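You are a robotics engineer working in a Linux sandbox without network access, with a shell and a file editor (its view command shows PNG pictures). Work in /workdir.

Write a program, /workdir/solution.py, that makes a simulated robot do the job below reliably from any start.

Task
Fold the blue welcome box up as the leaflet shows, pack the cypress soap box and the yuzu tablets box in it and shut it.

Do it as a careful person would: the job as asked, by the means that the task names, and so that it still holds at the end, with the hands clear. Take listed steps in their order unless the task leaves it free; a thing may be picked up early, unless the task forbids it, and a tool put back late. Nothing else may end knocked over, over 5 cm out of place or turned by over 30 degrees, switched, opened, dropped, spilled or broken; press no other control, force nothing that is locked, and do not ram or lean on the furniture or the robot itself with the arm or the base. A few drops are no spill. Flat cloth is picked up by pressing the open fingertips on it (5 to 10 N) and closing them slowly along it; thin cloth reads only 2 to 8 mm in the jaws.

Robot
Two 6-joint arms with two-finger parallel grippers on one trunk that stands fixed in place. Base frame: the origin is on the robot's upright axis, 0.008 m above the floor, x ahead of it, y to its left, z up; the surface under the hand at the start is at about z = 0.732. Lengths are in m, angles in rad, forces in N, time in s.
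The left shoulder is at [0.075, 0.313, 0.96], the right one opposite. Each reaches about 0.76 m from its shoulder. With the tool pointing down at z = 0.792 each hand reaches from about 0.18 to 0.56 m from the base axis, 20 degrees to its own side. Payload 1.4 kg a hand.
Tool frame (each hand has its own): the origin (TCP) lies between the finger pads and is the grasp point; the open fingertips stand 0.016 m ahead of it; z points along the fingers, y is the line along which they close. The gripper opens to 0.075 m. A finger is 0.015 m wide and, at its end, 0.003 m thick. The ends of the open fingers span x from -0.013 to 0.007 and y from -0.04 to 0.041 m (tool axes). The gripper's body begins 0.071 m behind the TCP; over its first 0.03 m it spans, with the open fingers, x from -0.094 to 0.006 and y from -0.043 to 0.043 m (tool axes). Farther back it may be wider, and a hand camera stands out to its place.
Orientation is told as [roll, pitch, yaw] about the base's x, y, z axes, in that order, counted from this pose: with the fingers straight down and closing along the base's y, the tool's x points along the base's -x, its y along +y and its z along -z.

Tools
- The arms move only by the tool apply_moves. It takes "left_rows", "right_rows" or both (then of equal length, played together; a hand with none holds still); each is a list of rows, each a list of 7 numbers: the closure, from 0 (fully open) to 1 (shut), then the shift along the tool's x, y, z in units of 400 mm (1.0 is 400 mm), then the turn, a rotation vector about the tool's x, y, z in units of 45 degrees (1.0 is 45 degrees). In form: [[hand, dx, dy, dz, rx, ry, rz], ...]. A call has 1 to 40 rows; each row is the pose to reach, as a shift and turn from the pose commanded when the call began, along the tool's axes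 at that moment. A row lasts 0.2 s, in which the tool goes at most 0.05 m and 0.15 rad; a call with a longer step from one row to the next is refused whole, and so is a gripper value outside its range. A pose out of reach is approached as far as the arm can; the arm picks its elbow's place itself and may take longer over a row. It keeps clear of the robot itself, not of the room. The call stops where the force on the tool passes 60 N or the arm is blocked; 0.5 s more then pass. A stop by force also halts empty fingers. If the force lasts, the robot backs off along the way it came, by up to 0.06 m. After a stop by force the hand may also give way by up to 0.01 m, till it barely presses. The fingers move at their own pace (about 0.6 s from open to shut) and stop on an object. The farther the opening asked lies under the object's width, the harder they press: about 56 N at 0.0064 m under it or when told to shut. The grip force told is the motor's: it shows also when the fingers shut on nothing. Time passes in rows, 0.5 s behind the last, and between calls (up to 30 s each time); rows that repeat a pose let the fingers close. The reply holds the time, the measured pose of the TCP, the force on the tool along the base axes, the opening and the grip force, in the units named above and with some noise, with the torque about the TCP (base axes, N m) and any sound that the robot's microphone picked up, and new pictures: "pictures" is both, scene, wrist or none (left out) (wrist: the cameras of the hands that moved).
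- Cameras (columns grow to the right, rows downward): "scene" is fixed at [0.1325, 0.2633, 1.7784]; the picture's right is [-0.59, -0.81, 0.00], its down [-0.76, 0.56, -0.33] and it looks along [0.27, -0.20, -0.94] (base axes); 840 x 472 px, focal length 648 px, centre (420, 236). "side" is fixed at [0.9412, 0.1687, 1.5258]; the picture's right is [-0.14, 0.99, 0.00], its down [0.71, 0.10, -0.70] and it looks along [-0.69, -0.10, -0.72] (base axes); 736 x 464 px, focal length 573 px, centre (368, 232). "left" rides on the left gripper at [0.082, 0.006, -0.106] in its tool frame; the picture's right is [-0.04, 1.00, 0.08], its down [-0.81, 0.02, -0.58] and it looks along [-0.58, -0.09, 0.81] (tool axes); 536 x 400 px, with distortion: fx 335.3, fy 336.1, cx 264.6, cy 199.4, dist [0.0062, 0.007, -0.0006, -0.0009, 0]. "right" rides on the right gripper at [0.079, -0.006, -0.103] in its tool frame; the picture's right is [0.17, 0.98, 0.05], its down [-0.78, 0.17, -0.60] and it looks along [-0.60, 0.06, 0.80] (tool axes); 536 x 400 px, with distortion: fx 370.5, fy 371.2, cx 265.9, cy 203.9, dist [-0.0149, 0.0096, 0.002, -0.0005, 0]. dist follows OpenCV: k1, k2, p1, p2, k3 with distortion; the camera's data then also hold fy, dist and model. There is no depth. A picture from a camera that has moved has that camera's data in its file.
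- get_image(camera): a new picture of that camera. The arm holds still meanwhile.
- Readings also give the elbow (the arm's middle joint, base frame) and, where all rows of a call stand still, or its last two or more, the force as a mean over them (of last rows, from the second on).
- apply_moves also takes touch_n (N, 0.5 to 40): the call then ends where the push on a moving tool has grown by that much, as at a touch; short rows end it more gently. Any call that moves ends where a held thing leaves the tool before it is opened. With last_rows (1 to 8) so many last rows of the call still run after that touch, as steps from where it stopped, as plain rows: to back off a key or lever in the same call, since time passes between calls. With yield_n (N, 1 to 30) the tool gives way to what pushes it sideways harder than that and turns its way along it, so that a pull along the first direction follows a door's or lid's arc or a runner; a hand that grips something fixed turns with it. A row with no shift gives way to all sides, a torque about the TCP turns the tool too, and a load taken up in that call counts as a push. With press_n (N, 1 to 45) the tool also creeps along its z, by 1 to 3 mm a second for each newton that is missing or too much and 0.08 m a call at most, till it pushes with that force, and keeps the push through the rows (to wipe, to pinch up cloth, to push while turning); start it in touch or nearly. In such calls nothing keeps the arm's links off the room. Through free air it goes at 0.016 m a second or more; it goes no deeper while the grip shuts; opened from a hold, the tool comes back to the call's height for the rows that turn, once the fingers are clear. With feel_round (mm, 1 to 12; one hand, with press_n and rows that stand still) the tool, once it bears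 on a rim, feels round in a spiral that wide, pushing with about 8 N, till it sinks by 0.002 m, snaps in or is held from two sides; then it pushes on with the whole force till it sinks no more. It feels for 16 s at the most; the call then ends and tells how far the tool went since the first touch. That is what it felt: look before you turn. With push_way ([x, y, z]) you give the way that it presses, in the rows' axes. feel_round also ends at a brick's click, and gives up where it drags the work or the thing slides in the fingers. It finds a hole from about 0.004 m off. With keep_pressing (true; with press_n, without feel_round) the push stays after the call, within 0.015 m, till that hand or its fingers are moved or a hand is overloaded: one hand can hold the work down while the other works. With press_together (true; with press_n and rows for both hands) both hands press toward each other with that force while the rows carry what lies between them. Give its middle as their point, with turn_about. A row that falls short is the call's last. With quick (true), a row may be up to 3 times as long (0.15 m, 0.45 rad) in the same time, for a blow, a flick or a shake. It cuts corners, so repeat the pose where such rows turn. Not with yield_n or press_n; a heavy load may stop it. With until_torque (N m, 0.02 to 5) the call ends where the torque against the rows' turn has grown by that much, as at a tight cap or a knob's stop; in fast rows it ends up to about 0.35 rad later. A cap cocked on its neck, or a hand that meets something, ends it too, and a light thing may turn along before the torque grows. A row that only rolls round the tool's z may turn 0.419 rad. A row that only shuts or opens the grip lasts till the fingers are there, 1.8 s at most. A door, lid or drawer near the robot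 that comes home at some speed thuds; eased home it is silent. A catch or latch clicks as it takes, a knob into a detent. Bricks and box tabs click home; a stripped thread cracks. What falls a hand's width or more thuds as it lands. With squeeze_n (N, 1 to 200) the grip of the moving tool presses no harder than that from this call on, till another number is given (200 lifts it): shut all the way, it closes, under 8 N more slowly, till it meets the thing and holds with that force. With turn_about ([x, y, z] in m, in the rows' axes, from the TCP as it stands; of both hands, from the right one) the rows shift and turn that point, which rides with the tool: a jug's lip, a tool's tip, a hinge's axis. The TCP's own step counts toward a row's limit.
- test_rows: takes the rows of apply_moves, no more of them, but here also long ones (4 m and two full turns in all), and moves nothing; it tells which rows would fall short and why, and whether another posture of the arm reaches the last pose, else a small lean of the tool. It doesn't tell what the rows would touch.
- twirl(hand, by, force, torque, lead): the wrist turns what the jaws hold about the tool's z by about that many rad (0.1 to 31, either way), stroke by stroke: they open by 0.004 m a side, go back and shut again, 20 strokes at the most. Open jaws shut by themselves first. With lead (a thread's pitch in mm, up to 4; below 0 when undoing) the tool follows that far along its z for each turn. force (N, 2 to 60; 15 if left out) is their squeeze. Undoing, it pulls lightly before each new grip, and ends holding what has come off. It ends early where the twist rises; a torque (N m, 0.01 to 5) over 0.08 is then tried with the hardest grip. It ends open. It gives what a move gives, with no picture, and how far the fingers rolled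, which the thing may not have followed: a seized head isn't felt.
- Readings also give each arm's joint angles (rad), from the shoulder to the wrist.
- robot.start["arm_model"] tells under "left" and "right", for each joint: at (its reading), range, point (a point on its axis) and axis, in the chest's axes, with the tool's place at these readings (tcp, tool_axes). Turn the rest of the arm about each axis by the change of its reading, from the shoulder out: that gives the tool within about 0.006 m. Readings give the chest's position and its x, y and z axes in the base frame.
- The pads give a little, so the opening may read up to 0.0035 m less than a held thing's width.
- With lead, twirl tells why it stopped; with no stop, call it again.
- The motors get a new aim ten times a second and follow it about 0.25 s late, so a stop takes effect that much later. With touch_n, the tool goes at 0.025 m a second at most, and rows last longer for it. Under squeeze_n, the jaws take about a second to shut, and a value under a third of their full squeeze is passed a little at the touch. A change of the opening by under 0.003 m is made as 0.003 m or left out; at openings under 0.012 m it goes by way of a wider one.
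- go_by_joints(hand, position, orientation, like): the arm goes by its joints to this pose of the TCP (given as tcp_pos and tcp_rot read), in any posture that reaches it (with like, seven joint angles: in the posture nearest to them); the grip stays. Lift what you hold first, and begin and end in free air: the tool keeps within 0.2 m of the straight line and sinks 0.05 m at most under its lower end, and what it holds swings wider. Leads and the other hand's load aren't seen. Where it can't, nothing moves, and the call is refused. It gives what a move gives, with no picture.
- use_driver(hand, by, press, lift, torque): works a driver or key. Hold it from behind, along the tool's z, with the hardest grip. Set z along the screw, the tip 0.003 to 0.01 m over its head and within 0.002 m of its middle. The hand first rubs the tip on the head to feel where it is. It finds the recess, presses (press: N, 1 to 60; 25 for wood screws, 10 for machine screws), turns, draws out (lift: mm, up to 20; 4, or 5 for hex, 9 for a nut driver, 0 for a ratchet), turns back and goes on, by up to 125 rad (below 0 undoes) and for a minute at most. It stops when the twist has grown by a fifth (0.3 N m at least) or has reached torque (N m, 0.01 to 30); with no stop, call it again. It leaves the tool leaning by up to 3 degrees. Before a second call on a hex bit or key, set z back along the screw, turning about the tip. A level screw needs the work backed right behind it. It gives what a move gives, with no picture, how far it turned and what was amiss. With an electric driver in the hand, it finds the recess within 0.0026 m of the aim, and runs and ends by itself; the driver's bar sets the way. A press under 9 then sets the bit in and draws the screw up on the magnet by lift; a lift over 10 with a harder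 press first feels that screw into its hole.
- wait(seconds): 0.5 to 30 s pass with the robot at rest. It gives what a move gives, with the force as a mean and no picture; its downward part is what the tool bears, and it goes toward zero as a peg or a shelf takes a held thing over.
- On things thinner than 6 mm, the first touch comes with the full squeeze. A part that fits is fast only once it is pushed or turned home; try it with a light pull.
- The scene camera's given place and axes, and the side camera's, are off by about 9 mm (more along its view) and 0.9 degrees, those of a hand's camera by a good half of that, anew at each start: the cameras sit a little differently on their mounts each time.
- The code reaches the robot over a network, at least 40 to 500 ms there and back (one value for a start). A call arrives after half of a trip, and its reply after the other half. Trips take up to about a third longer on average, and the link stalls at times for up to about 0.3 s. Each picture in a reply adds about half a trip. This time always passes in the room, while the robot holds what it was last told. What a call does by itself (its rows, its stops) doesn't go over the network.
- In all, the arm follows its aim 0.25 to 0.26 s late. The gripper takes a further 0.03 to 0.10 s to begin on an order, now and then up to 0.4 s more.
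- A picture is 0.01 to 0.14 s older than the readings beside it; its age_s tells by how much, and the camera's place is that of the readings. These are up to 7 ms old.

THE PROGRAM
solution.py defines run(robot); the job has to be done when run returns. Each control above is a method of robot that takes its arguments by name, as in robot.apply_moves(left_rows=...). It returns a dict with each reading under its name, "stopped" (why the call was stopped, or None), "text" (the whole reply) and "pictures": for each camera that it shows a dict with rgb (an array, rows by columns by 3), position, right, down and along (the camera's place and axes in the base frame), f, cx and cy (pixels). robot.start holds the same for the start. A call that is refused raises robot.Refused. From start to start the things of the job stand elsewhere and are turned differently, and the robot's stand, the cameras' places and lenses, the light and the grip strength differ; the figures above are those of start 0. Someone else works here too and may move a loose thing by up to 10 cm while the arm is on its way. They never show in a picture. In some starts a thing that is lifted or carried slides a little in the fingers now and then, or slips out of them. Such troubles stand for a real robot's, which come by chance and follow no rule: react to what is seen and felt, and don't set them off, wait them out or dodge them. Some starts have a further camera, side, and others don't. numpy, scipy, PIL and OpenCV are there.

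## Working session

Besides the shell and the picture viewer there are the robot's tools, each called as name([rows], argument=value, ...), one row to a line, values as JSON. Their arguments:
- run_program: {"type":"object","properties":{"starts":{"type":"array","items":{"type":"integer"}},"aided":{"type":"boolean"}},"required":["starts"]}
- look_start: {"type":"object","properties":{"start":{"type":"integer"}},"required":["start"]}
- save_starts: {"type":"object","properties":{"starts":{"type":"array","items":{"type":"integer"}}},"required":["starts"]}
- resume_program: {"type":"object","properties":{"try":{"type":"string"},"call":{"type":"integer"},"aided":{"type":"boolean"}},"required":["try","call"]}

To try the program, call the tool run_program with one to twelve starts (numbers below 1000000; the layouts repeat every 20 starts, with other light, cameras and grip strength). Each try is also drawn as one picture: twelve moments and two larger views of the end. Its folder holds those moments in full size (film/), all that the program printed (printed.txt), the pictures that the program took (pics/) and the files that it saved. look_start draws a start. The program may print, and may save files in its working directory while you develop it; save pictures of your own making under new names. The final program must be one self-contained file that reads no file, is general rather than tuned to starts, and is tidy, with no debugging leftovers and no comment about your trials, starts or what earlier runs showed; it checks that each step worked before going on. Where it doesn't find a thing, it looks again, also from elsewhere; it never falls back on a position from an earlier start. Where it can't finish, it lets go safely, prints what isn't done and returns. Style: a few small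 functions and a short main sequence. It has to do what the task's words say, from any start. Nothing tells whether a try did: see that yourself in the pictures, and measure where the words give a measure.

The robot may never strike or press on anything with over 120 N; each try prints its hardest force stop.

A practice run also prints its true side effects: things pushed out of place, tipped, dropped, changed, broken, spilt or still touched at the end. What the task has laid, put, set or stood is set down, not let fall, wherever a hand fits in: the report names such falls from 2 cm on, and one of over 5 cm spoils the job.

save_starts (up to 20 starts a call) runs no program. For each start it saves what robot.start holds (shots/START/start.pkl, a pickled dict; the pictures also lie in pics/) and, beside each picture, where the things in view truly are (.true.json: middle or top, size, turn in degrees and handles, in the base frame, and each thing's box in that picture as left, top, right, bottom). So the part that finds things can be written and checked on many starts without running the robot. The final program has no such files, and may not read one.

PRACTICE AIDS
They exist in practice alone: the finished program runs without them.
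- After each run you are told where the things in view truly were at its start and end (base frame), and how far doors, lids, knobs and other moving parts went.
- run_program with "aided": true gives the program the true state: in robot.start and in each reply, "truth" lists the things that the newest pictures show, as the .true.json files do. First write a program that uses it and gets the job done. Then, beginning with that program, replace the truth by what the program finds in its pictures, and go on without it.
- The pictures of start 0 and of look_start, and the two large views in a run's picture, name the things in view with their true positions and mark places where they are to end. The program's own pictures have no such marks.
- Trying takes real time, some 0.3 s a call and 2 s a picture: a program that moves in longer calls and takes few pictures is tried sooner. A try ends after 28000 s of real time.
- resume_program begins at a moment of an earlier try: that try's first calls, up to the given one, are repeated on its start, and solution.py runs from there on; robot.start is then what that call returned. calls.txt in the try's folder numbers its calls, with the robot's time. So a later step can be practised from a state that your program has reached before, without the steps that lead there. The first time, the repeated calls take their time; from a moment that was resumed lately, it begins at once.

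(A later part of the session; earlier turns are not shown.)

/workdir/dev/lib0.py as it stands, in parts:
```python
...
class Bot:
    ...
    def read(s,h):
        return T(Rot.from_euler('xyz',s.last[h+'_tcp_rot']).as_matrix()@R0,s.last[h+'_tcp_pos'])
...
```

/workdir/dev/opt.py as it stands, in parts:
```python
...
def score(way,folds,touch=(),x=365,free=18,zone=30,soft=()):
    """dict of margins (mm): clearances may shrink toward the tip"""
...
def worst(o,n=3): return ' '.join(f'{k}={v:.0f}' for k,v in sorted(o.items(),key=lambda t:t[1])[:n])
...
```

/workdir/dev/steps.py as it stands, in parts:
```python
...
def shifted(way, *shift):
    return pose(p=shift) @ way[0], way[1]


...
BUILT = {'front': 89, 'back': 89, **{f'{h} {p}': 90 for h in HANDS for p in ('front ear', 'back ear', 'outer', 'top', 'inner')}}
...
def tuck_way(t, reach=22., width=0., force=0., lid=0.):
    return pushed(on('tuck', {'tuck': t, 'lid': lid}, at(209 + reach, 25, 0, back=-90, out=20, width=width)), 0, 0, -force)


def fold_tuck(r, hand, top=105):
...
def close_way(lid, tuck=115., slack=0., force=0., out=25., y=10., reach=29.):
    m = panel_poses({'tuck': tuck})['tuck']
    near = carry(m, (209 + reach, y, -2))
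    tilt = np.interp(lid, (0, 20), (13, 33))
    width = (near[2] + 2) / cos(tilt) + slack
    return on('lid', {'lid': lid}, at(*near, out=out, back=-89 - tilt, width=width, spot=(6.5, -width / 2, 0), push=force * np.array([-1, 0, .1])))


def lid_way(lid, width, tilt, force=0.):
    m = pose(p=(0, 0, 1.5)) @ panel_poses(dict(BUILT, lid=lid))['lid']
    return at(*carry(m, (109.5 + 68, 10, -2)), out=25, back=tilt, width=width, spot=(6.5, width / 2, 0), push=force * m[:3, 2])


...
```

```bash
cd /workdir && cat dev/steps.py dev/e4.py dev/mk.sh
```

```text
CORNER = (6.5, 0, 0)
PARK = at(0, 230, 170, out=20, width=OPEN)


def move(r, hand, way, **k):
    return r.go(**{hand: way}, **k)


def hold(r, hand, x, y, out=35, force=14, width=60, back=0):
    k = dict(out=out, width=width, spot=CORNER, back=back)
    move(r, hand, [at(x, y + 50, 110, **k), at(x, y, 14, **k)], squeeze_n=200)
    move(r, hand, [at(x, y, CARD, **k), at(x, y, CARD, push=(0, 0, -force), **k)], step=6, tag='hold')


def let_go(r, hand):
    move(r, hand, [r.here(hand), r.here(hand, (0, 0, 15)), r.here(hand, (0, 40, 100))], step=25)


def pry(r, hand, foot, way, span, top=35, back=0., squeeze=22, press=32):
    def p(tilt, z, width, force=0., shut=False):
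        m, effort = at(*foot, z, yaw=-90 * abs(way[0]), back=back + way[0] * tilt, out=-way[1] * tilt, width=width,
                       spot=(6.5 * (back > 0), -sum(way) * width / 2, 0), push=(0, 0, -force))
        return m, effort * (.4 if shut else 1, 1, 1, 1)
    wide, level = span + 4, -np.degrees(CARD / span)
    move(r, hand, [p(level, 100, wide), p(level, 12, wide)], squeeze_n=200)
    move(r, hand, [p(level, CARD, wide), p(level, CARD, wide, press)], step=4)
    move(r, hand, p(level, CARD, span, press, True), hold=3, tag='shut', squeeze_n=squeeze)
    move(r, hand, [p(t, CARD, span - t * t / 200 * abs(way[0]), press, True) for t in np.linspace(5, top, 7)], hold=5, tag='tilt')
    move(r, hand, [p(12, CARD, span - 1, press * .6, True), p(12, CARD, wide, 8), p(12, CARD, wide, 2), p(12, CARD, wide), p(12, 20, wide), p(0, 110, wide)], tag='off')


def fold_back(r, hand, tops):
    def p(a, f=1.5):
        r = np.interp(a, (20, 90, 130, 170), (146, 145, 132, 130))
        return at(51.5 + r * cos(a), 98, r * sin(a) - np.interp(a, (20, 90, 130), (15, 15, 0)), out=50, push=(-f * sin(a), 0, f * cos(a)))
    hold(r, OTHER[hand], 0, 170, 40, 30, OPEN)
    r.locate()
    move(r, hand, [at(170, 170, 130, out=50), at(202, 105, 80, out=50), at(202, 98, 30, out=50)], tag='behind', squeeze_n=200)
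    was = 20
    for top in tops:
        move(r, hand, [p(a) for a in np.arange(top, was - 1, -8)[::-1]], hold=25, tag=f'push{top}'); was = top
    move(r, hand, [p(a, 0) for a in np.arange(top, 65, -10)], tag='back')
    move(r, hand, [at(120, 200, 140, out=50), PARK], tag='off')


def fold_front(r, hand, tops):
    k = dict(out=25, spot=CORNER)
    def p(a, f=4):
        r = np.interp(a, (20, 90, 130), (58, 58, 48))
        return at(-51.5 - r * cos(a), 25, r * sin(a) - np.interp(a, (20, 40, 90, 130), (15, 8, 8, 0)), push=(f * sin(max(a, 90)), 0, min(0, f * cos(a))), **k)
    def h(a, f=4):
        return at(0, 170, CARD, out=40, width=OPEN, spot=CORNER, push=(-f * sin(max(a, 90)), 0, -30))
    r.locate()
    move(r, hand, [at(-110, 100, 120, **k), at(-116, 25, 50, **k), at(-116, 25, 3, **k)], tag='before')
    was = 20
    for top in tops:
        A = np.arange(top, was - 1, -10)[::-1]; was = top
        r.go(**{hand: [p(a) for a in A], OTHER[hand]: [h(a) for a in A]}, tag=f'push{top}')
    move(r, hand, at(-13, 25, 34, push=(6, 0, -10), **k), hold=25, tag='press')
    r.go(**{hand: [p(a, 0) for a in np.arange(top, 85, -15)] + [at(-80, 25, 45, **k)], OTHER[hand]: h(0, 0)}, tag='back')
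    move(r, hand, [at(-80, 60, 110, **k), PARK], tag='off')


def slide(r, goal):
    way = lambda z, f=0: at(0, 135, z, out=38, width=50, spot=CORNER, push=(0, 0, -f))
    r.go([way(80), way(14)], [way(80), way(14)])
    r.go(way(CARD, 4), way(CARD, 4), step=6)
    r.frame = goal
    r.go(way(CARD, 4), way(CARD, 4), step=10)
    r.go([way(15), way(80)], [way(15), way(80)], step=15, tag='slid')


def wall_way(s, a, force=3., reach=46.):
    return at(s * (51.5 + reach * cos(a) + 3 * sin(a)), 25, 1.5 + reach * sin(a) - 1.5 * cos(a), out=25, spot=CORNER,
              push=(-s * force * sin(a), 0, force * cos(a)))


def press_wall(r, hand, s, force=34):
    def h(f):
        return at(0, 170, CARD, out=40, width=OPEN, spot=CORNER, push=(s * f, 0, -30))
    k = dict(out=25, spot=CORNER)
    way = [at(150, 200, 120, **k), at(150, 130, 45, **k), at(150, 25, 45, **k)] if s > 0 else [at(-85, 60, 110, **k), at(-85, 25, 45, **k)]
    move(r, hand, way, squeeze_n=200, tag='behind')
    arc = np.arange(115 if s > 0 else 75, 136, 10)
    r.go(**{hand: [wall_way(s, a) for a in arc], OTHER[hand]: h(3)}, tag='135')
    r.go(**{hand: [wall_way(s, 140, 12), wall_way(s, 148, force)], OTHER[hand]: h(4)}, hold=25, tag='press', pictures='scene')
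    r.go(**{hand: [wall_way(s, 135)] + [wall_way(s, a, 0) for a in arc[::-1]] + way[::-1], OTHER[hand]: h(0)}, tag='off', pictures='scene')


def ear_way(name, wall, e, force=0.):
    s = 1 if name == 'back' else -1
    m = panel_poses({name: wall, f'left {name} ear': e})[f'left {name} ear']
    return at(*carry(m, (s * 68, 126, -3)) + (0, 0, 1.5), yaw=85, out=22, back=np.interp(e, (0, 150), (25, 30 if s > 0 else -15)),
              push=force * (m[:3, 2] if e < 90 else np.array([0, -1., 0])))


def fold_ear(r, hand, name, top=152):
    r.locate()
    wall = r.folds()[name]
    first = ear_way(name, wall, -35)
    move(r, hand, [shifted(first, 0, 80, 100), shifted(first, 0, 35, 20), first], squeeze_n=200, tag='at')
    move(r, hand, [ear_way(name, wall, e, 2) for e in np.arange(-15, 91, 15)], tag='90')
    move(r, hand, [ear_way(name, wall, e, 2) for e in np.linspace(105, top, 4)], hold=15, tag='top')
    move(r, hand, [ear_way(name, wall, e) for e in (130, 110, 90, 70)], tag='back')
    move(r, hand, r.here(hand, (0, 60, 60)))


def shifted(way, *shift):
    return pose(p=shift) @ way[0], way[1]


def grip_way(x=-53., z=25., width=0., force=0.):
    return at(x, 45, z, out=30, width=width, push=(0, 0, -force))


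def grip_front(r, hand):
    x = -51.5 - 45 * cos(r.folds()['front'])
    move(r, hand, [shifted(grip_way(x, width=30), 0, 50, 90), grip_way(x, width=30)], squeeze_n=200)
    move(r, hand, grip_way(x), hold=3, squeeze_n=30)
    move(r, hand, grip_way(force=10), tag='grip', pictures='scene')


def right_back(r, hand):
    k = dict(out=25, spot=CORNER)
    way = [at(150, 200, 120, **k), at(150, 130, 45, **k), at(150, 50, 45, **k)]
    move(r, hand, way + [at(75, 50, 45, **k)], tag='back', pictures='scene', squeeze_n=200)
    move(r, hand, way[::-1] + [PARK], tag='off', pictures='scene')


def lift_way(a, force=0.):
    m = panel_poses({'left outer': a})['left outer']
    width = np.interp(a, (35, 85), (0, 68))
    return at(*carry(m, (-30, 214.6, -1.5)) + (0, 0, 1.5), yaw=0, lean=18, out=min(45, 100 - a), width=width,
              spot=(6.5, -5.5 - width / 2, -22), push=force * (m[:3, 2] - (a < 55) * m[:3, 1]))


def roll_way(fold, width=68.):
    m = panel_poses({'left outer': 90, 'left top': min(88, .85 * fold), 'left inner': fold - min(88, .85 * fold)})['left inner']
    return at(*carry(m, (-30, 158.1 + 38, -2)) + (0, 0, 1.5), yaw=0, lean=18, out=np.interp(fold, (0, 60), (10, 0)), width=width,
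              spot=(6.5, -width / 2, 0), push=2.5 * m[:3, 2])


def roll_side(r, hand):
    def p(z, w, f=0, y=96):
        return at(-28, y - w / 2, z, yaw=0, lean=18, width=w, spot=(6.5, 0, 0), push=(0, 0, -f))
    first = lift_way(11)
    r.go(**{OTHER[hand]: grip_way(z=55), hand: [shifted(first, 0, 40, 80), shifted(first, 0, 40, 0)]}, tag='lifted', pictures='scene')
    move(r, hand, first, tag='under', squeeze_n=200)
    r.go(**{OTHER[hand]: [grip_way(), grip_way(force=14)], hand: [lift_way(15, 1), lift_way(25, 1)]}, tag='25', pictures='scene')
    move(r, hand, [lift_way(a, 1) for a in (35, 45, 55, 65, 75, 85, 90)], tag='90', pictures='scene')
    move(r, hand, [roll_way(f) for f in range(15, 91, 15)], tag='90,90', pictures='wrist')
    move(r, hand, [roll_way(f) for f in (105, 120)], tag='90,120', pictures='wrist')
    move(r, hand, [roll_way(f, w) for f, w in np.linspace((120, 62), (135, 37), 5)], tag='90,135', pictures='wrist')
    move(r, hand, [p(20, 31, 3), p(4, 31, 5)], hold=3, tag='b')
    m, e = p(4, 12, 1); e[0] = 0
    move(r, hand, (m, e), hold=10, squeeze_n=40, tag='pinch', pictures='wrist')
    move(r, hand, [p(6, 30, 0, 105), p(90, 30, 0, 105), at(-40, 200, 130, yaw=0), PARK], squeeze_n=200, tag='open', pictures='scene')


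def free_front(r, hand):
    move(r, hand, grip_way(), hold=2)
    move(r, hand, [grip_way(width=30)] * 3 + [shifted(grip_way(width=30), 0, 50, 90), PARK], squeeze_n=200)


def seat(r, hand):
    def p(z, f=0):
        return at(-10, 89, z, back=15, push=(0, 0, -f))
    move(r, hand, [shifted(p(110), -20, 60, 0), p(95), p(70)], squeeze_n=200)
    for f in (18,):
        move(r, hand, [p(61, f)], step=6, hold=3, tag=f'seat{f}', pictures='wrist')
    move(r, hand, [p(61), p(100), shifted(p(110), -20, 60, 0), PARK], tag='off', pictures='scene')


BUILT = {'front': 89, 'back': 89, **{f'{h} {p}': 90 for h in HANDS for p in ('front ear', 'back ear', 'outer', 'top', 'inner')}}


def on(panel, folds, way):
    m = pose(p=(0, 0, 1.5)) @ panel_poses(dict(BUILT, **folds))[panel]
    return m @ way[0], np.r_[way[1][0], m[:3, :3] @ way[1][1:]]


def pushed(way, *push):
    return way[0], way[1] + (0, *push)


def tuck_way(t, reach=22., width=0., force=0., lid=0.):
    return pushed(on('tuck', {'tuck': t, 'lid': lid}, at(209 + reach, 25, 0, back=-90, out=20, width=width)), 0, 0, -force)


def fold_tuck(r, hand, top=105):
    move(r, hand, [shifted(tuck_way(0, 40, 50), 0, 120, 10), tuck_way(0, 40, 50), tuck_way(0, 22, 50)], squeeze_n=200, tag='at')
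    move(r, hand, tuck_way(0, 22, 16), hold=2)
    move(r, hand, tuck_way(0), hold=3, squeeze_n=30, tag='grip', pictures='scene')
    move(r, hand, [tuck_way(t, force=5, lid=-t / 12) for t in np.linspace(10, top, 8)], hold=20, tag='top', pictures='scene')
    move(r, hand, [tuck_way(t, force=3, lid=-(t - 58) / 6) for t in np.linspace(top, 58, 4)] + [tuck_way(58)], tag='back', pictures='scene')
    move(r, hand, [tuck_way(58, width=30)] * 3 + [tuck_way(58, 70, 30), shifted(tuck_way(30, 70, 30), -20, 150, 0), PARK], squeeze_n=200, tag='off', pictures='scene')


def wing_way(w, force=0., width=None):
    m = pose(p=(0, 0, 1.5)) @ panel_poses(dict(BUILT, **{'left wing': w}))['left wing']
    x, y, z = carry(m, (166, 118, -2.5))
    width = np.interp(w, (100, 150), (55, 58 - x)) if width is None else width
    return at(x, y, z, yaw=90, out=58, width=width, spot=(0, width / 2, 0), push=force * m[:3, 2])


def fold_wing(r, hand, top=160):
    first = wing_way(-25)
    move(r, hand, [shifted(first, -30, 90, 30), shifted(first, 0, 40, 15), first], squeeze_n=200, tag='at')
    move(r, hand, [wing_way(w, 1.5) for w in range(0, 91, 15)], tag='90', pictures='scene')
    move(r, hand, [wing_way(w, 1.5) for w in np.linspace(105, top, 5)], hold=20, tag='top', pictures='scene')
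    move(r, hand, [wing_way(w) for w in (145, 130, 115, 100, 80)], tag='back')
    move(r, hand, [shifted(wing_way(80), 0, 60, 20), PARK], tag='off', pictures='scene')


def close_way(lid, tuck=115., slack=0., force=0., out=25., y=10., reach=29.):
    m = panel_poses({'tuck': tuck})['tuck']
    near = carry(m, (209 + reach, y, -2))
    tilt = np.interp(lid, (0, 20), (13, 33))
    width = (near[2] + 2) / cos(tilt) + slack
    return on('lid', {'lid': lid}, at(*near, out=out, back=-89 - tilt, width=width, spot=(6.5, -width / 2, 0), push=force * np.array([-1, 0, .1])))


def lid_way(lid, width, tilt, force=0.):
    m = pose(p=(0, 0, 1.5)) @ panel_poses(dict(BUILT, lid=lid))['lid']
    return at(*carry(m, (109.5 + 68, 10, -2)), out=25, back=tilt, width=width, spot=(6.5, width / 2, 0), push=force * m[:3, 2])


def close_lid(r, hand):
    first = close_way(0, 45, 30)
    move(r, hand, [shifted(first, 0, 140, 30), shifted(first, 0, 0, 30), first], squeeze_n=200, tag='at')
    move(r, hand, [close_way(0, t, 12, 3) for t in (60, 75, 90, 105, 115)], tag='t115', pictures='scene')
    move(r, hand, [close_way(a, 115, max(0, 12 - a / 2), 3.5) for a in (10, 20, 30)], tag='30', pictures='scene')
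    move(r, hand, [close_way(a, 115, 0, 3.5) for a in (40, 50)], tag='50', pictures='scene')
    move(r, hand, [close_way(a, 115, 0, 3.5) for a in (60, 69)], tag='69', pictures='scene')
    move(r, hand, [lid_way(72, 40, 20, 2), lid_way(75, 65, 8, 2)], tag='75', pictures='scene')
    move(r, hand, [lid_way(82, 65, 8, 3), lid_way(90, 65, 8, 4)], tag='90', pictures='scene')
    move(r, hand, [lid_way(90, 65, 8, 12)], hold=20, tag='press', pictures='scene')
    move(r, hand, [lid_way(90, 65, 8), shifted(lid_way(90, 65, 8), 0, 0, 80), PARK], tag='off', pictures='scene')

def run(robot):
    r=Dev(robot,'005_start9','038',137)
    try:
        r.locate()
        fold_tuck(r,'left'); r.locate()
        for hand in HANDS:
            grip_front(r,OTHER[hand]); r.locate()
            fold_wing(r,hand)
            free_front(r,OTHER[hand]); r.show('go','scene'); r.locate()
        close_lid(r,'left')
    finally: r.save()
#!/bin/bash
cd /workdir; cat dev/geo.py dev/boxm.py dev/rig.py dev/dbg.py $(for f in "$@"; do echo dev/$f.py; done) > solution.py; python3 -m py_compile solution.py
```

```bash
cd /workdir && cat dev/chk.py dev/opt.py
```

```text
__name__='x'
exec(open('/workdir/dev/view.py').read()); exec(open('/workdir/dev/steps.py').read())
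S0=pickle.load(open('/workdir/runs/017_start9/log.pkl','rb'))[0]
def cloud(x):
    h=ConvexHull(x); E={tuple(sorted((t[i],t[(i+1)%3]))) for t in h.simplices for i in range(3)}
    return np.vstack([np.linspace(x[a],x[b],int(norm(x[a]-x[b])/2)+2) for a,b in E]),h.equations
def dist(a,b):
    return min((p[0]@q[1][:,:3].T+q[1][:,3]).max(1).min() for p,q in((a,b),(b,a)))
PN=['tip']+['fing']*4+['tip']+['fing']*4+['plate','neck','brk','cam','j5','l4','fore']
def check(way,folds,x=365,lim=5,name='',pic=None):
    a=Arm(S0,'left'); a.base=pose(p=(-x,0,-740)); m,e=way
    q,miss=a.solve(m,np.zeros(3),a.solve(at(0,150,100)[0],np.zeros(3),a.q)[0]); H=arm_parts(a,q,e[0]); B=box_parts(np.eye(4),folds); C=[cloud(h) for h in H]; o=[]
    for k,b in B.items():
        cb=cloud(b); d=[dist(c,cb) if norm(h.mean(0)-b.mean(0))<230 else 99 for h,c in zip(H,C)]
        if min(d)<lim: o.append(f'{short(k)}/{PN[np.argmin(d)]} {min(d):.0f}')
    z=[h[:,2].min() for h in H[10:]]; c=carry(m,(-44,0,-94))+(x,0,740); bd=np.hypot(c[0]-145,max(0,c[2]-880))
    print(name,' '.join(o),f'| low {PN[10+np.argmin(z)]} {min(z):.0f}' if min(z)<25 else '',f'| beam {bd:.0f}' if bd<90 else '',f'| MISS {miss:.0f} q {ints(q)}' if miss>.5 else f'| q {ints(q)}' if np.minimum(q-a.chain.range[:,0],a.chain.range[:,1]-q).min()<6 else '')
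    if pic is not None: pic.append([(h,(120,230,150)) for h in H]+[(b,(255,210,120) if 'ear' in k or 'wing' in k or k=='tuck' else (255,150,90)) for k,b in B.items()])
def sheet(P,vs='os',**k):
    cv2.imwrite('/workdir/v/m.png',np.vstack([np.hstack([draw(p,*VIEWS[v],**k) for p in P]) for v in vs]))
exec(open('/workdir/dev/chk.py').read())
import functools
def surf(x,d):
    h=ConvexHull(x); O=[]
    for t in h.simplices:
        a,b,c=x[t]; n=int(max(norm(a-b),norm(b-c),norm(a-c))/d)+1
        O+=[a+(b-a)*i/n+(c-a)*j/n for i in range(n+1) for j in range(n+1-i)]
    O=np.array(O); _,i=np.unique((O/d*1.3).round(),axis=0,return_index=True); return np.vstack([x,O[i]])
@functools.lru_cache(None)
def hand_cloud(w):
    H=hand_parts(w); return np.vstack([surf(h,4 if i<10 else 9) for i,h in enumerate(H)])
EQ={k:ConvexHull(v[3][:,:2]).equations for k,v in PANELS.items()}
def pdist(pts,M,k):
    p=carry(inv(pose(p=(0,0,1.5))@M[k]),pts); a=(p[:,:2]@EQ[k][:,:2].T+EQ[k][:,2]).max(1); b=np.abs(p[:,2])-1.5
    return np.where((a<0)&(b<0),np.maximum(a,b),np.hypot(np.maximum(a,0),np.maximum(b,0)))
A0=Arm(S0,'left')
def tube(a,b,r):
    d=(b-a)/norm(b-a); u=np.cross(d,[.3,.5,.81]); u/=norm(u); v=np.cross(d,u); t=np.arange(16)*np.pi/8; ring=np.outer(np.cos(t),u)+np.outer(np.sin(t),v)
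    return np.vstack([p+r*ring for p in np.linspace(a,b,int(norm(b-a)/10)+2)]+[b+r/2*ring,b[None]])
def score(way,folds,touch=(),x=365,free=18,zone=30,soft=()):
    """dict of margins (mm): clearances may shrink toward the tip"""
    m,e=way; C=hand_cloud(round(e[0])); pts=carry(m,C); M=panel_poses(folds); h=-C[:,2]; o={}
    A0.base=pose(p=(-x,0,-740)); q,miss=A0.solve(m,np.zeros(3),Q0); qc,_=A0.solve(m,e[1:],q)
    _,p,ax=A0.chain.joints(q); p=carry(A0.base,p); c=carry(m,(-44,0,-186)); a=ax[4]*np.sign(ax[4]@(p[4]-c))
    X=np.vstack([tube(c+30*a,c+92*a,31),tube(c,p[3],28),tube(p[3],p[2],28)]); pts=np.vstack([pts,X]); h=np.r_[h,np.full(len(X),200)]
    for k in PANELS:
        if k in soft: continue
        d=pdist(pts,M,k); d=np.where(d<=0,d*5-5,d)
        o[short(k)]=(d[h>zone]+6).min() if k in touch else (d+np.clip(8-h/4,0,8)).min()
    o['low']=pts[h>66,2].min()-25
    mc=A0.base@A0.chain.forward(qc)@pose(p=(0,0,TIP))
    for n,pt,rad in(('beam',(-44,0,-94),79),('beamc',(90,0,-134),55)):
        o[n]=min(np.hypot(c[0]-145,max(0,c[2]-880,800-c[2]))-rad for s in(0,.33,.67,1) for c in [carry(between(m,mc,s),pt)+(x,0,740)])
    o['ik']=2*min(np.minimum(k-A0.chain.range[:,0],A0.chain.range[:,1]-k).min() for k in(q,qc))-miss-4
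    return o
A0.base=pose(p=(-365,0,-740)); Q0=A0.solve(at(0,150,100,yaw=0)[0],np.zeros(3),A0.q)[0]
def worst(o,n=3): return ' '.join(f'{k}={v:.0f}' for k,v in sorted(o.items(),key=lambda t:t[1])[:n])
def best(f,grid,n=5):
    import itertools
    R=[(min(o.values()),g,o) for g in itertools.product(*grid) for o in [f(*g)]]; R.sort(key=lambda t:-t[0])
    return R
```

```bash
cd /workdir && cat dev/view.py dev/crop.py dev/mont.py dev/lg.py dev/fit0.py dev/mkcal.py dev/e2.py
```

```text
import sys,glob
for f in('geo','boxm','rig','dbg'): exec(open(f'/workdir/dev/{f}.py').read())
from scipy.spatial import ConvexHull
def boxp(x,y,z): return np.array([(a,b,c) for a in x for b in y for c in z],float)
def cyl(a,b,r):
    a,b=np.array(a,float),np.array(b,float); d=(b-a)/norm(b-a); u=np.cross(d,[.3,.5,.81]); u/=norm(u); v=np.cross(d,u)
    return np.array([e+r*(u*np.cos(t)+v*np.sin(t)) for e in(a,b) for t in np.arange(10)*np.pi/5])
def hand_parts(w):
    P=[]
    for s in(1,-1):
        sec=[(0,-5,1.7),(26,-31,6),(45,-50,14.5),(54,-62,18.5),(66,-90,23.7),(82,-90,23.7)]
        for a,b in zip(sec,sec[1:]): P.append(np.vstack([boxp((x,6.5),(s*w/2,s*(w/2+t)),(-h,)) for h,x,t in(a,b)]))
    return P+[boxp((-94,6),(-41,41),(-84,-104)),cyl((-44,0,-104),(-44,0,-215),29),boxp((-20,90),(-4,4),(-131,-139)),boxp((75,105),(-18,18),(-118,-150))]
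def arm_parts(arm,q,w):
    tip=arm.tip(q); _,p,ax=arm.chain.joints(q+arm.offsets); p=carry(arm.base,p); a=arm.base[:3,:3]@ax[4]; c=carry(tip,(-44,0,-186)); a=a*np.sign(a@(p[4]-c))
    return [carry(tip,x) for x in hand_parts(w)]+[cyl(c+30*a,c+92*a,31),cyl(c,p[3],28),cyl(p[3],p[2],28)]
def box_parts(B,folds):
    M=panel_poses(folds)
    return {k:carry(B@pose(p=(0,0,1.5))@M[k],np.vstack([v[3]+[0,0,1.5],v[3]-[0,0,1.5]])) for k,v in PANELS.items()}
def draw(parts,az,el,size=(400,330),sc=.95,ctr=(10,0,85),text=''):
    R=(rz(az)@ry(el)); d,r,u=R[:,0],-R[:,1],R[:,2]; W,H=size
    im=np.full((H,W,3),235,np.uint8); zb=np.full((H,W),1e9)
    for pts,col in parts:
        q=np.stack([(pts-ctr)@r*sc+W/2,H/2-(pts-ctr)@u*sc,(pts-ctr)@d],1); h=ConvexHull(q)
        for tri,eq in zip(h.simplices,h.equations):
            if eq[2]>-1e-3: continue
            t=q[tri,:2]; x0,y0=np.maximum(t.min(0).astype(int),0); x1,y1=np.minimum(t.max(0).astype(int)+2,(W,H))
            if x1<=x0 or y1<=y0: continue
            m=np.zeros((y1-y0,x1-x0),np.uint8); cv2.fillConvexPoly(m,np.round((t-(x0,y0))*16).astype(np.int32),1,shift=4)
            X,Y=np.meshgrid(np.arange(x0,x1),np.arange(y0,y1)); z=np.clip(-(eq[0]*X+eq[1]*Y+eq[3])/eq[2],q[tri,2].min(),q[tri,2].max()); m=(m>0)&(z<zb[y0:y1,x0:x1])
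            zb[y0:y1,x0:x1][m]=z[m]; im[y0:y1,x0:x1][m]=np.array(col)*(.62+.38*(eq[:3]@[-.4,-.6,-.69]))
    e=np.abs(cv2.Laplacian(np.minimum(zb,2000),cv2.CV_64F))>8; im[e]=im[e]*.55
    cv2.putText(im,text,(3,14),0,.45,(0,0,200),1); return im
def scene(arms,qs,ws,B,folds,F=np.eye(4)):
    P=[(carry(inv(F),x),(120,230,150) if h=='left' else (140,170,255)) for h in HANDS for x in arm_parts(arms[h],qs[h],ws[h])]
    for k,x in box_parts(B,folds).items(): P.append((carry(inv(F),x),(255,210,120) if 'ear' in k or 'wing' in k or k=='tuck' else (255,150,90)))
    return P
VIEWS={'o':(35,30),'p':(-35,30),'f':(0,1),'s':(90,1),'t':(0,89),'l':(-90,1),'b':(150,30)}
if __name__=='__main__':
    run=sorted(glob.glob(f'/workdir/runs/{sys.argv[1]}*'))[0]; L=pickle.load(open(run+'/log.pkl','rb')); vs=sys.argv[3] if len(sys.argv)>3 else 'os'
    sc=float(sys.argv[4]) if len(sys.argv)>4 else .95; ctr=eval(sys.argv[5]) if len(sys.argv)>5 else (10,0,85)
    O=[]
    for i in map(int,sys.argv[2].split(',')):
        e=L[i]; arms={h:Arm(L[0],h) for h in HANDS}
        for h in HANDS: arms[h].offsets,arms[h].base=e['cal'][h][:2]
        P=scene(arms,e['qs'],e['ws'],e['tbox'],e['tfolds'],e['frame'])
        O+=[draw(P,*VIEWS[v],sc=sc,ctr=ctr,text=f"{i} {e['tag']}") for v in vs]
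    n=3 if len(vs)==3 else 4
    while len(O)%n and len(O)>n: O.append(O[0]*0)
    cv2.imwrite('/workdir/v/m.png',np.vstack([np.hstack(O[i:i+n]) for i in range(0,len(O),n)]))
import sys,glob,pickle,cv2,numpy as np
# crop.py RUN i,j,.. x0,y0,x1,y1 scale cols
L=pickle.load(open(sorted(glob.glob(f'/workdir/runs/{sys.argv[1]}*'))[0]+'/log.pkl','rb')); x0,y0,x1,y1=eval(sys.argv[3]); s=float(sys.argv[4]); n=int(sys.argv[5]); O=[]
for i in eval(sys.argv[2]+','):
    for c,p in L[i]['pictures'].items():
        o=np.zeros((y1-y0,x1-x0,3),np.uint8); a=p['rgb'][y0:y1,x0:x1,::-1]; o[:a.shape[0],:a.shape[1]]=255*(a/255.)**.65
        o=cv2.resize(o,None,fx=s,fy=s,interpolation=cv2.INTER_CUBIC); cv2.putText(o,f"{i} {L[i]['tag']}",(3,14),0,.5,(0,0,255),1); O.append(o)
while len(O)%n: O.append(O[0]*0)
cv2.imwrite('/workdir/v/m.png',np.vstack([np.hstack(O[i:i+n]) for i in range(0,len(O),n)]))
import sys,pickle,numpy as np,cv2
# usage: mont.py run [cams] [from] [to] [cols] [scale]
run=sys.argv[1]; cams=sys.argv[2].split(',') if len(sys.argv)>2 else ['left','right','scene','side']
a=int(sys.argv[3]) if len(sys.argv)>3 else 0; b=int(sys.argv[4]) if len(sys.argv)>4 else 999
cols=int(sys.argv[5]) if len(sys.argv)>5 else 4; w=int(sys.argv[6]) if len(sys.argv)>6 else 480
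import glob
run=glob.glob(f'/workdir/runs/{run}_*')[0]
L=pickle.load(open(run+'/log.pkl','rb')); I=[]
for i,e in enumerate(L):
    for c,p in e['pictures'].items():
        if c in cams and i>0:
            im=p['rgb'][:,:,::-1].copy(); h=w*3//4
            s=min(w/im.shape[1],h/im.shape[0]); im=cv2.resize(im,None,fx=s,fy=s,interpolation=cv2.INTER_AREA if s<1 else cv2.INTER_CUBIC)
            im=(255*(im/255.)**0.7).astype(np.uint8)
            o=np.zeros((h,w,3),np.uint8); o[:im.shape[0],:im.shape[1]]=im[:h,:w]
            cv2.putText(o,f'{len(I)}:{i} {c} {e["tag"]}',(3,16),0,.5,(0,255,255),1); I.append(o)
print(len(I)); I=I[a:b]
while len(I)%cols: I.append(I[0]*0)
cv2.imwrite('/workdir/v/m.png',np.vstack([np.hstack(I[i:i+cols]) for i in range(0,len(I),cols)]))
import sys,glob,pickle
L=pickle.load(open(sorted(glob.glob(f'/workdir/runs/{sys.argv[1]}*'))[0]+'/log.pkl','rb'))
def short(k): return ''.join(w[0] for w in k.split()) if ' ' in k else k
K=sys.argv[3].split(',')
for i in eval(f'list({sys.argv[2]})'):
    e=L[i]; fr={t['name'] for t in e.get('truth') or []}
    print(i,e['tag'],' '.join(f'{short(k)}={v:.1f}' for k,v in e['tfolds'].items() if short(k) in K),len(fr),'blue welcome box front wall' in fr)
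import pickle,sys
exec(open('/workdir/dev/geo.py').read()); exec(open('/workdir/dev/boxm.py').read())
np.set_printoptions(precision=2,suppress=True,linewidth=170)
def maps(pic):
    f=pic['rgb'].astype(np.float32); D=f[...,2]-f[...,0]; g=cv2.GaussianBlur(f,(0,0),.8)
    return D,(g[...,2]-g[...,0])/(g.sum(2)+30)
def find_edges(pic,cam,P,N,reach):
    D,c=pic['m']; uv=project(pic,cam,P); t=np.cross(N,[0,0,1]); tt=project(pic,cam,P+t)-uv; n=tt[:,::-1]*[1,-1]; n/=norm(n,axis=1)[:,None]+1e-9
    n*=np.sign(((project(pic,cam,P+N)-uv)*n).sum(1))[:,None]
    s=np.arange(-reach-4,reach+4.01,.5); L=uv[:,None]+s[None,:,None]*n[:,None]
    tg=n[:,None,::-1]*[1,-1]
    d=(sample(D,L)+sample(D,L+tg)+sample(D,L-tg))/3; cc=sample(c,L)
    g=d[:,6:-10]-d[:,10:-6]; ok=(cc[:,3:-13]>.1)&(np.minimum(cc[:,13:-3],cc[:,16:])<-.07)
    k=np.argmax((g*ok)[:,1:-1],1)+1; i=np.arange(len(k)); a,b,e=g[i,k-1],g[i,k],g[i,k+1]
    good=ok[i,k]&(b>=a)&(b>=e)&(b>8)
    off=s[8:-8][k]+.25*(a-e)/np.minimum(a-2*b+e,-1e-3)
    H,W=D.shape; m=uv+off[:,None]*n; good&=(m[:,0]>5)&(m[:,0]<W-6)&(m[:,1]>5)&(m[:,1]<H-6)
    return good,m,n
G=np.stack(np.meshgrid(np.arange(-125,280,5.),np.arange(-240,240,5.),[1.5]),-1).reshape(-1,3)
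INS=np.array([max(cv2.pointPolygonTest(v[3][:,:2].astype(np.float32),(float(g[0]),float(g[1])),True) for v in PANELS.values()) for g in G])
G=G[INS>-25]; INS=np.where(INS[INS>-25]>=0,1,-1)
def fit(pic,cam):
    pic['m']=maps(pic); c=pic['m'][1]; c=((c>.1)*1.-(c<-.1)).astype(np.float32)
    for step,rg in((1.5,9),(.5,1.5)):
        best=[]
        for a in np.arange(-rg,rg+.1,step):
            for b in np.arange(-rg,rg+.1,step):
                for r in (-2*step,0,2*step):
                    C=cam@nudge([0,0,0,a,b,r]); best.append(((sample(c,project(pic,C,G)[None])[0]*INS).sum(),C))
        cam=max(best,key=lambda x:x[0])[1]
    P=EDGE+[0,0,1.5]
    for reach in(16,12,8,5,3,2,2):
        good,m,n=find_edges(pic,cam,P,EDGE_OUT,reach)
        f=lambda x:((project(pic,cam@nudge(x),P[good])-m[good])*n[good]).sum(1)
        for _ in range(3):
            r=f(np.zeros(6)); J=np.stack([(f(e*.01)-r)/.01 for e in np.eye(6)],1); w=1/(1+(r/(reach/4))**2)
            H=J.T@(J*w[:,None])+np.eye(6)*.02; cam=cam@nudge(-np.linalg.solve(H,J.T@(w*r)))
    return cam,H,good,m,n,r
if __name__=='__main__':
  out=[]
  for run in sys.argv[1:]:
    L=pickle.load(open(f'/workdir/runs/{run}/log.pkl','rb'))
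    t=[t for t in L[0]['truth'] if t['name']=='blue welcome box'][0]; B=pose(rz(t['yaw']+90),1000*np.array(t['centre']))
    for i,e in enumerate(L):
        if e['tag']!='cal': continue
        for h,p in e['pictures'].items():
            c0=inv(B)@camera_pose(p); cam,H,good,m,n,r=fit(p,c0); d=inv(c0)@cam
            out.append(dict(run=run,i=i,h=h,cam=cam,H=H,good=good,m=m,n=n,r=r,pic={k:v for k,v in p.items() if k not in('rgb','m')},e={k:v for k,v in e.items() if k!='pictures'},B=B,start={k:v for k,v in L[0].items() if k!='pictures'}))
            if i%3==0: print(run,i,h,good.sum(),np.round(np.median(abs(r)),2),d[:3,3],to_vec(d[:3,:3]))
  pickle.dump(out,open('/workdir/dev/cal.pkl','wb'))
__name__='x'
exec(open('/workdir/dev/fit0.py').read()); exec(open('/workdir/dev/rig.py').read())
D=pickle.load(open('/workdir/dev/cal.pkl','rb'))
OUT={}
for run in('005_start9','005_start18'):
  for h in HANDS:
    S=[d for d in D if d['run']==run and d['h']==h and np.median(abs(d['r']))<.3 and d['good'].sum()>70]
    A=Arm(S[0]['start'],h); K=A.chain; C=inv(read_pose(S[0]['e'],h))@camera_pose(S[0]['pic'])
    for d in S:
        d['q']=read_joints(K,d['e'],h); d['q']+=A.bend(d['q'])
        cov=inv(d['H'])*.8**2+np.diag([.3]*3+[.08]*3)**2; d['W']=np.linalg.cholesky(inv(cov)).T
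    def res(x,tool=False):
        o=[]
        for d in S:
            M=inv(d['B']@nudge(x[6:12]))@K.forward(d['q']+x[:6]); Cc=C@nudge(x[12:18]); e=inv(M)@d['cam']@inv(Cc) if tool else inv(d['cam'])@M@Cc
            e=np.r_[e[:3,3],to_vec(e[:3,:3])]; o.append(e if tool else d['W']@e)
        return np.ravel(o)
    sg=np.r_[[2]*6,[8]*3,[1]*3,3,3,6,[.5]*3]; x=np.zeros(18)
    for it in range(4):
        r=res(x); J=np.stack([(res(x+.01*e)-r)/.01 for e in np.eye(18)],1); w=1/(1+(r/3)**2) if it>1 else r*0+1
        x-=np.linalg.solve(J.T@(J*w[:,None])+np.diag(sg**-2.),J.T@(w*r)+x/sg**2)
    print(run,h,res(x,True).reshape(-1,6).std(0))
    OUT[run,h]=dict(off=x[:6],base=inv(d['B']@nudge(x[6:12])@pose(p=[0,0,-1.5])),mount=C@nudge(x[12:18]),W=inv(d['B']@pose(p=[0,0,-1.5])))
pickle.dump(OUT,open('/workdir/dev/cal0.pkl','wb'))
def boxT(b):
    t=b.truth['blue welcome box']; return T(Rz(t['yaw']+90),t['centre'])
def run(robot):
    b=Bot(robot); t=time.time(); B=boxT(b); rng=np.random.default_rng(1)
    park={'left':T(R0,[.28,.45,1.0]),'right':T(R0,[.28,-.45,1.0])}
    try:
        b.move(left=(park['left'],0.),right=(park['right'],0.),pictures='scene')
        for h,s in(('left',1),('right',-1)):
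            K=Kin(robot.start,h); C=inv(b.read(h))@camT(b.pic(h)['pictures'][h]); n=0
            while n<22:
                R=B[:3,:3]@Rz(rng.uniform(-160,160))@Ry(rng.uniform(-25,50))@Rx(rng.uniform(-35,35))@R0
                tgt=app(B,[rng.uniform(-.02,.12),rng.uniform(-.1,.1),0]); d=rng.uniform(.22,.42)
                Rc=R@C[:3,:3]; pc=tgt-d*(Rc@[0,-.15,1]); G=T(R,pc-R@C[:3,3])
                q0=np.array(b.last[h+'_joint angles'])[JJ]; q,er=K.ik(G,q0)
                if er>1e-4 or (np.minimum(q-K.lim[:,0],K.lim[:,1]-q)<.1).any(): continue
                ok=True; qq=q0
                for u in np.linspace(0,1,12)[1:]:
                    M=lerp(b.cmd[h],G,u); qq,er=K.ik(M,qq)
                    pts=app(M,[[0,0,.016],[.1,0,-.12],[-.09,0,-.06],[-.13,0,-.15],[-.04,0,-.22],[0,.06,-.04],[0,-.06,-.04]])
                    if er>1e-4 or pts[:,2].min()<B[2,3]+.04 or pts[:,0].min()<.17 or pts[:,0].max()>B[0,3]+.18: ok=False; break
                if not ok: continue
                b.move(**{h:G},hold=1,pictures='wrist',tag='cal'); n+=1
            b.move(**{h:park[h]})
    finally: b.save()
```

View /workdir/start0/pics/000_scene.png

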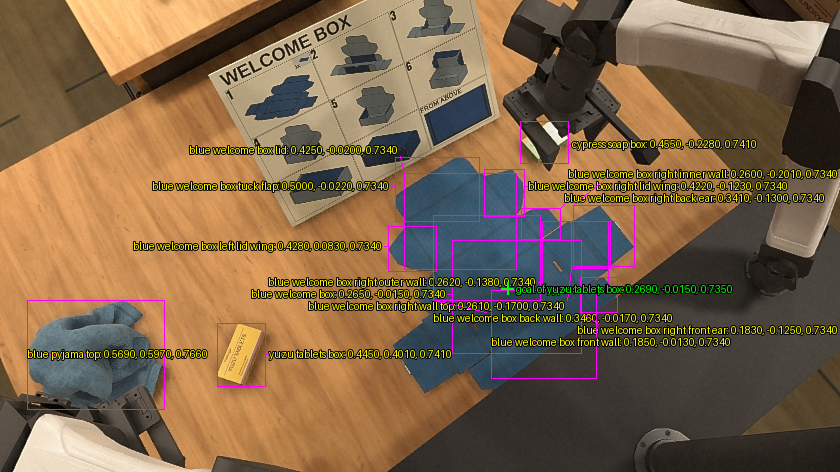

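```bash
cd /workdir && cat > dev/t.py <<'E'
exec(open('/workdir/dev/opt.py').read())
for t in (0,45,80,90,95,100,105,110):
  for lid in (0,-8,-15):
    print(t,lid,worst(score(tuck_way(t,force=5,lid=lid),dict(BUILT,tuck=t,lid=lid),('tuck',),x=383)))
for n,w,f in [('first',close_way(0,45,30),dict(tuck=55)),('ap',shifted(close_way(0,45,30),0,0,30),dict(tuck=55)),('ap2',shifted(close_way(0,45,30),0,140,0),dict(tuck=55))]:
    print(n,w[0][:3,3],w[1],worst(score(w,dict(BUILT,**f),('tuck','lid'),x=383)))
E
python3 dev/t.py
```

```text
0 0 tuck=-6 lid=28 ik=31
0 -8 ik=-80 tuck=-6 lid=28
0 -15 ik=-51 tuck=-6 lid=28
45 0 tuck=-6 lid=27 lw=48
45 -8 tuck=-6 lid=27 lw=48
45 -15 tuck=-6 lid=27 lw=48
80 0 tuck=-6 lid=26 ik=29
80 -8 tuck=-6 lid=26 lw=60
80 -15 tuck=-6 lid=26 lw=60
90 0 ik=-38 tuck=-6 lid=26
90 -8 tuck=-6 ik=20 lid=26
90 -15 tuck=-6 lid=26 ik=54
95 0 ik=-94 tuck=-6 lid=26
95 -8 tuck=-6 ik=-4 lid=26
95 -15 tuck=-6 lid=26 ik=30
100 0 ik=-158 tuck=-6 low=4
100 -8 ik=-54 tuck=-6 lid=26
100 -15 tuck=-6 ik=7 lid=26
105 0 ik=-237 low=-10 tuck=-6
105 -8 ik=-110 tuck=-6 lid=25
105 -15 ik=-29 tuck=-6 lid=25
110 0 ik=-357 beam=-24 low=-11
110 -8 ik=-174 tuck=-6 low=-4
110 -15 ik=-81 tuck=-6 lid=25
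first [ 61.3   4.1 178.1] [51.6  0.   0.   0. ] ik=-37 tuck=36 lw=53
ap [ 61.3   4.1 208.1] [51.6  0.   0.   0. ] ik=-80 tuck=61 lw=63
ap2 [ 61.3 144.1 178.1] [51.6  0.   0.   0. ] ik=2 lw=57 lid=66
```

```bash
cd /workdir && python3 - <<'E'
s=open('dev/steps.py').read()
s=s.replace("tilt = np.interp(lid, (0, 20), (13, 33))","tilt = np.interp(lid + tuck, (45, 115, 135), (-5, 8, 30))")
s=s.replace("def fold_tuck(r, hand, top=105)","def fold_tuck(r, hand, top=98)").replace("lid=-t / 12","lid=-t / 6.5").replace("lid=-(t - 58) / 6","lid=-(t - 58) / 2.7")
s=s.replace("[shifted(first, 0, 140, 30), shifted(first, 0, 0, 30), first]","[shifted(first, 0, 140, 20), shifted(first, 0, 0, 20), first]")
open('dev/steps.py','w').write(s)
E
cat > dev/t.py <<'E'
exec(open('/workdir/dev/opt.py').read())
W=[('first',close_way(0,45,30),dict(tuck=55)),('ap',shifted(close_way(0,45,30),0,0,20),dict(tuck=55)),('ap2',shifted(close_way(0,45,30),0,140,20),dict(tuck=55))]
W+=[(t,close_way(0,t,12,3),dict(tuck=t)) for t in (60,75,90,105,115)]
W+=[(a,close_way(a,115,max(0,12-a/2),3.5),dict(tuck=115,lid=a)) for a in (10,20,30,40,50,60,69)]
W+=[(a,lid_way(a,w,t,3),dict(tuck=95,lid=a)) for a,w,t in ((72,40,20),(75,65,8),(90,65,8))]
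for n,w,f in W:
    print(n,w[0][:3,3],w[1],worst(score(w,dict(BUILT,**f),('tuck','lid'),x=383),4))
E
python3 dev/t.py
```

```text
first [ 60.8   4.1 186.2] [51.2  0.   0.   0. ] tuck=28 ik=56 lw=57 lid=60
ap [ 60.8   4.1 206.2] [51.2  0.   0.   0. ] ik=46 tuck=47 lw=61 rw=72
ap2 [ 60.8 144.1 206.2] [51.2  0.   0.   0. ] ik=47 lw=78 lid=83 tuck=86
60 [ 49.4   4.1 179.1] [38.1 -0.4  0.  -3. ] tuck=26 lw=52 ik=53 lid=54
75 [ 47.7   4.1 171.4] [41.5 -0.4  0.  -3. ] tuck=32 lid=46 ik=48 lw=50
90 [ 46.9   4.1 163. ] [43.1 -0.4  0.  -3. ] tuck=35 lid=38 ik=44 lw=48
105 [ 47.2   4.1 154.3] [42.7 -0.4  0.  -3. ] lid=30 tuck=30 ik=39 lw=47
115 [ 47.8   4.1 148.8] [41.4 -0.4  0.  -3. ] lid=26 tuck=27 ik=34 lw=46
10 [ 30.9   4.1 143. ] [37.8  0.2  0.  -3.5] lid=23 tuck=24 ik=42 lw=42
20 [ 15.9   4.1 134.5] [35.6  0.8  0.  -3.4] lid=22 tuck=23 lw=41 ik=48
30 [  2.4   4.1 127. ] [33.6  1.4  0.  -3.2] lid=21 tuck=22 lw=41 rw=51
40 [ -8.5   4.1 117.3] [33.6  1.9  0.  -2.9] lid=21 tuck=22 lw=41 rw=51
50 [-17.6   4.1 105.8] [33.6  2.4  0.  -2.6] lid=21 tuck=22 lw=41 front=49
60 [-24.6   4.1  92.9] [33.6  2.8  0.  -2.1] lid=21 tuck=22 front=33 lw=41
69 [-28.9   4.1  80.4] [33.6  3.1  0.  -1.6] front=19 lid=21 tuck=22 lw=41
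72 [-30.9   4.1  79.3] [40.  -1.   0.  -2.8] front=18 tuck=22 lid=23 lw=45
75 [-44.9   4.1  78.4] [65.  -0.8  0.  -2.9] lid=32 front=34 tuck=39 lw=51
90 [-48.    4.1  60.9] [65.  -0.1  0.  -3. ] front=33 lid=34 tuck=45 lw=60
```

```bash
cd /workdir && dev/mk.sh steps e4
```

```text
(no output)
```

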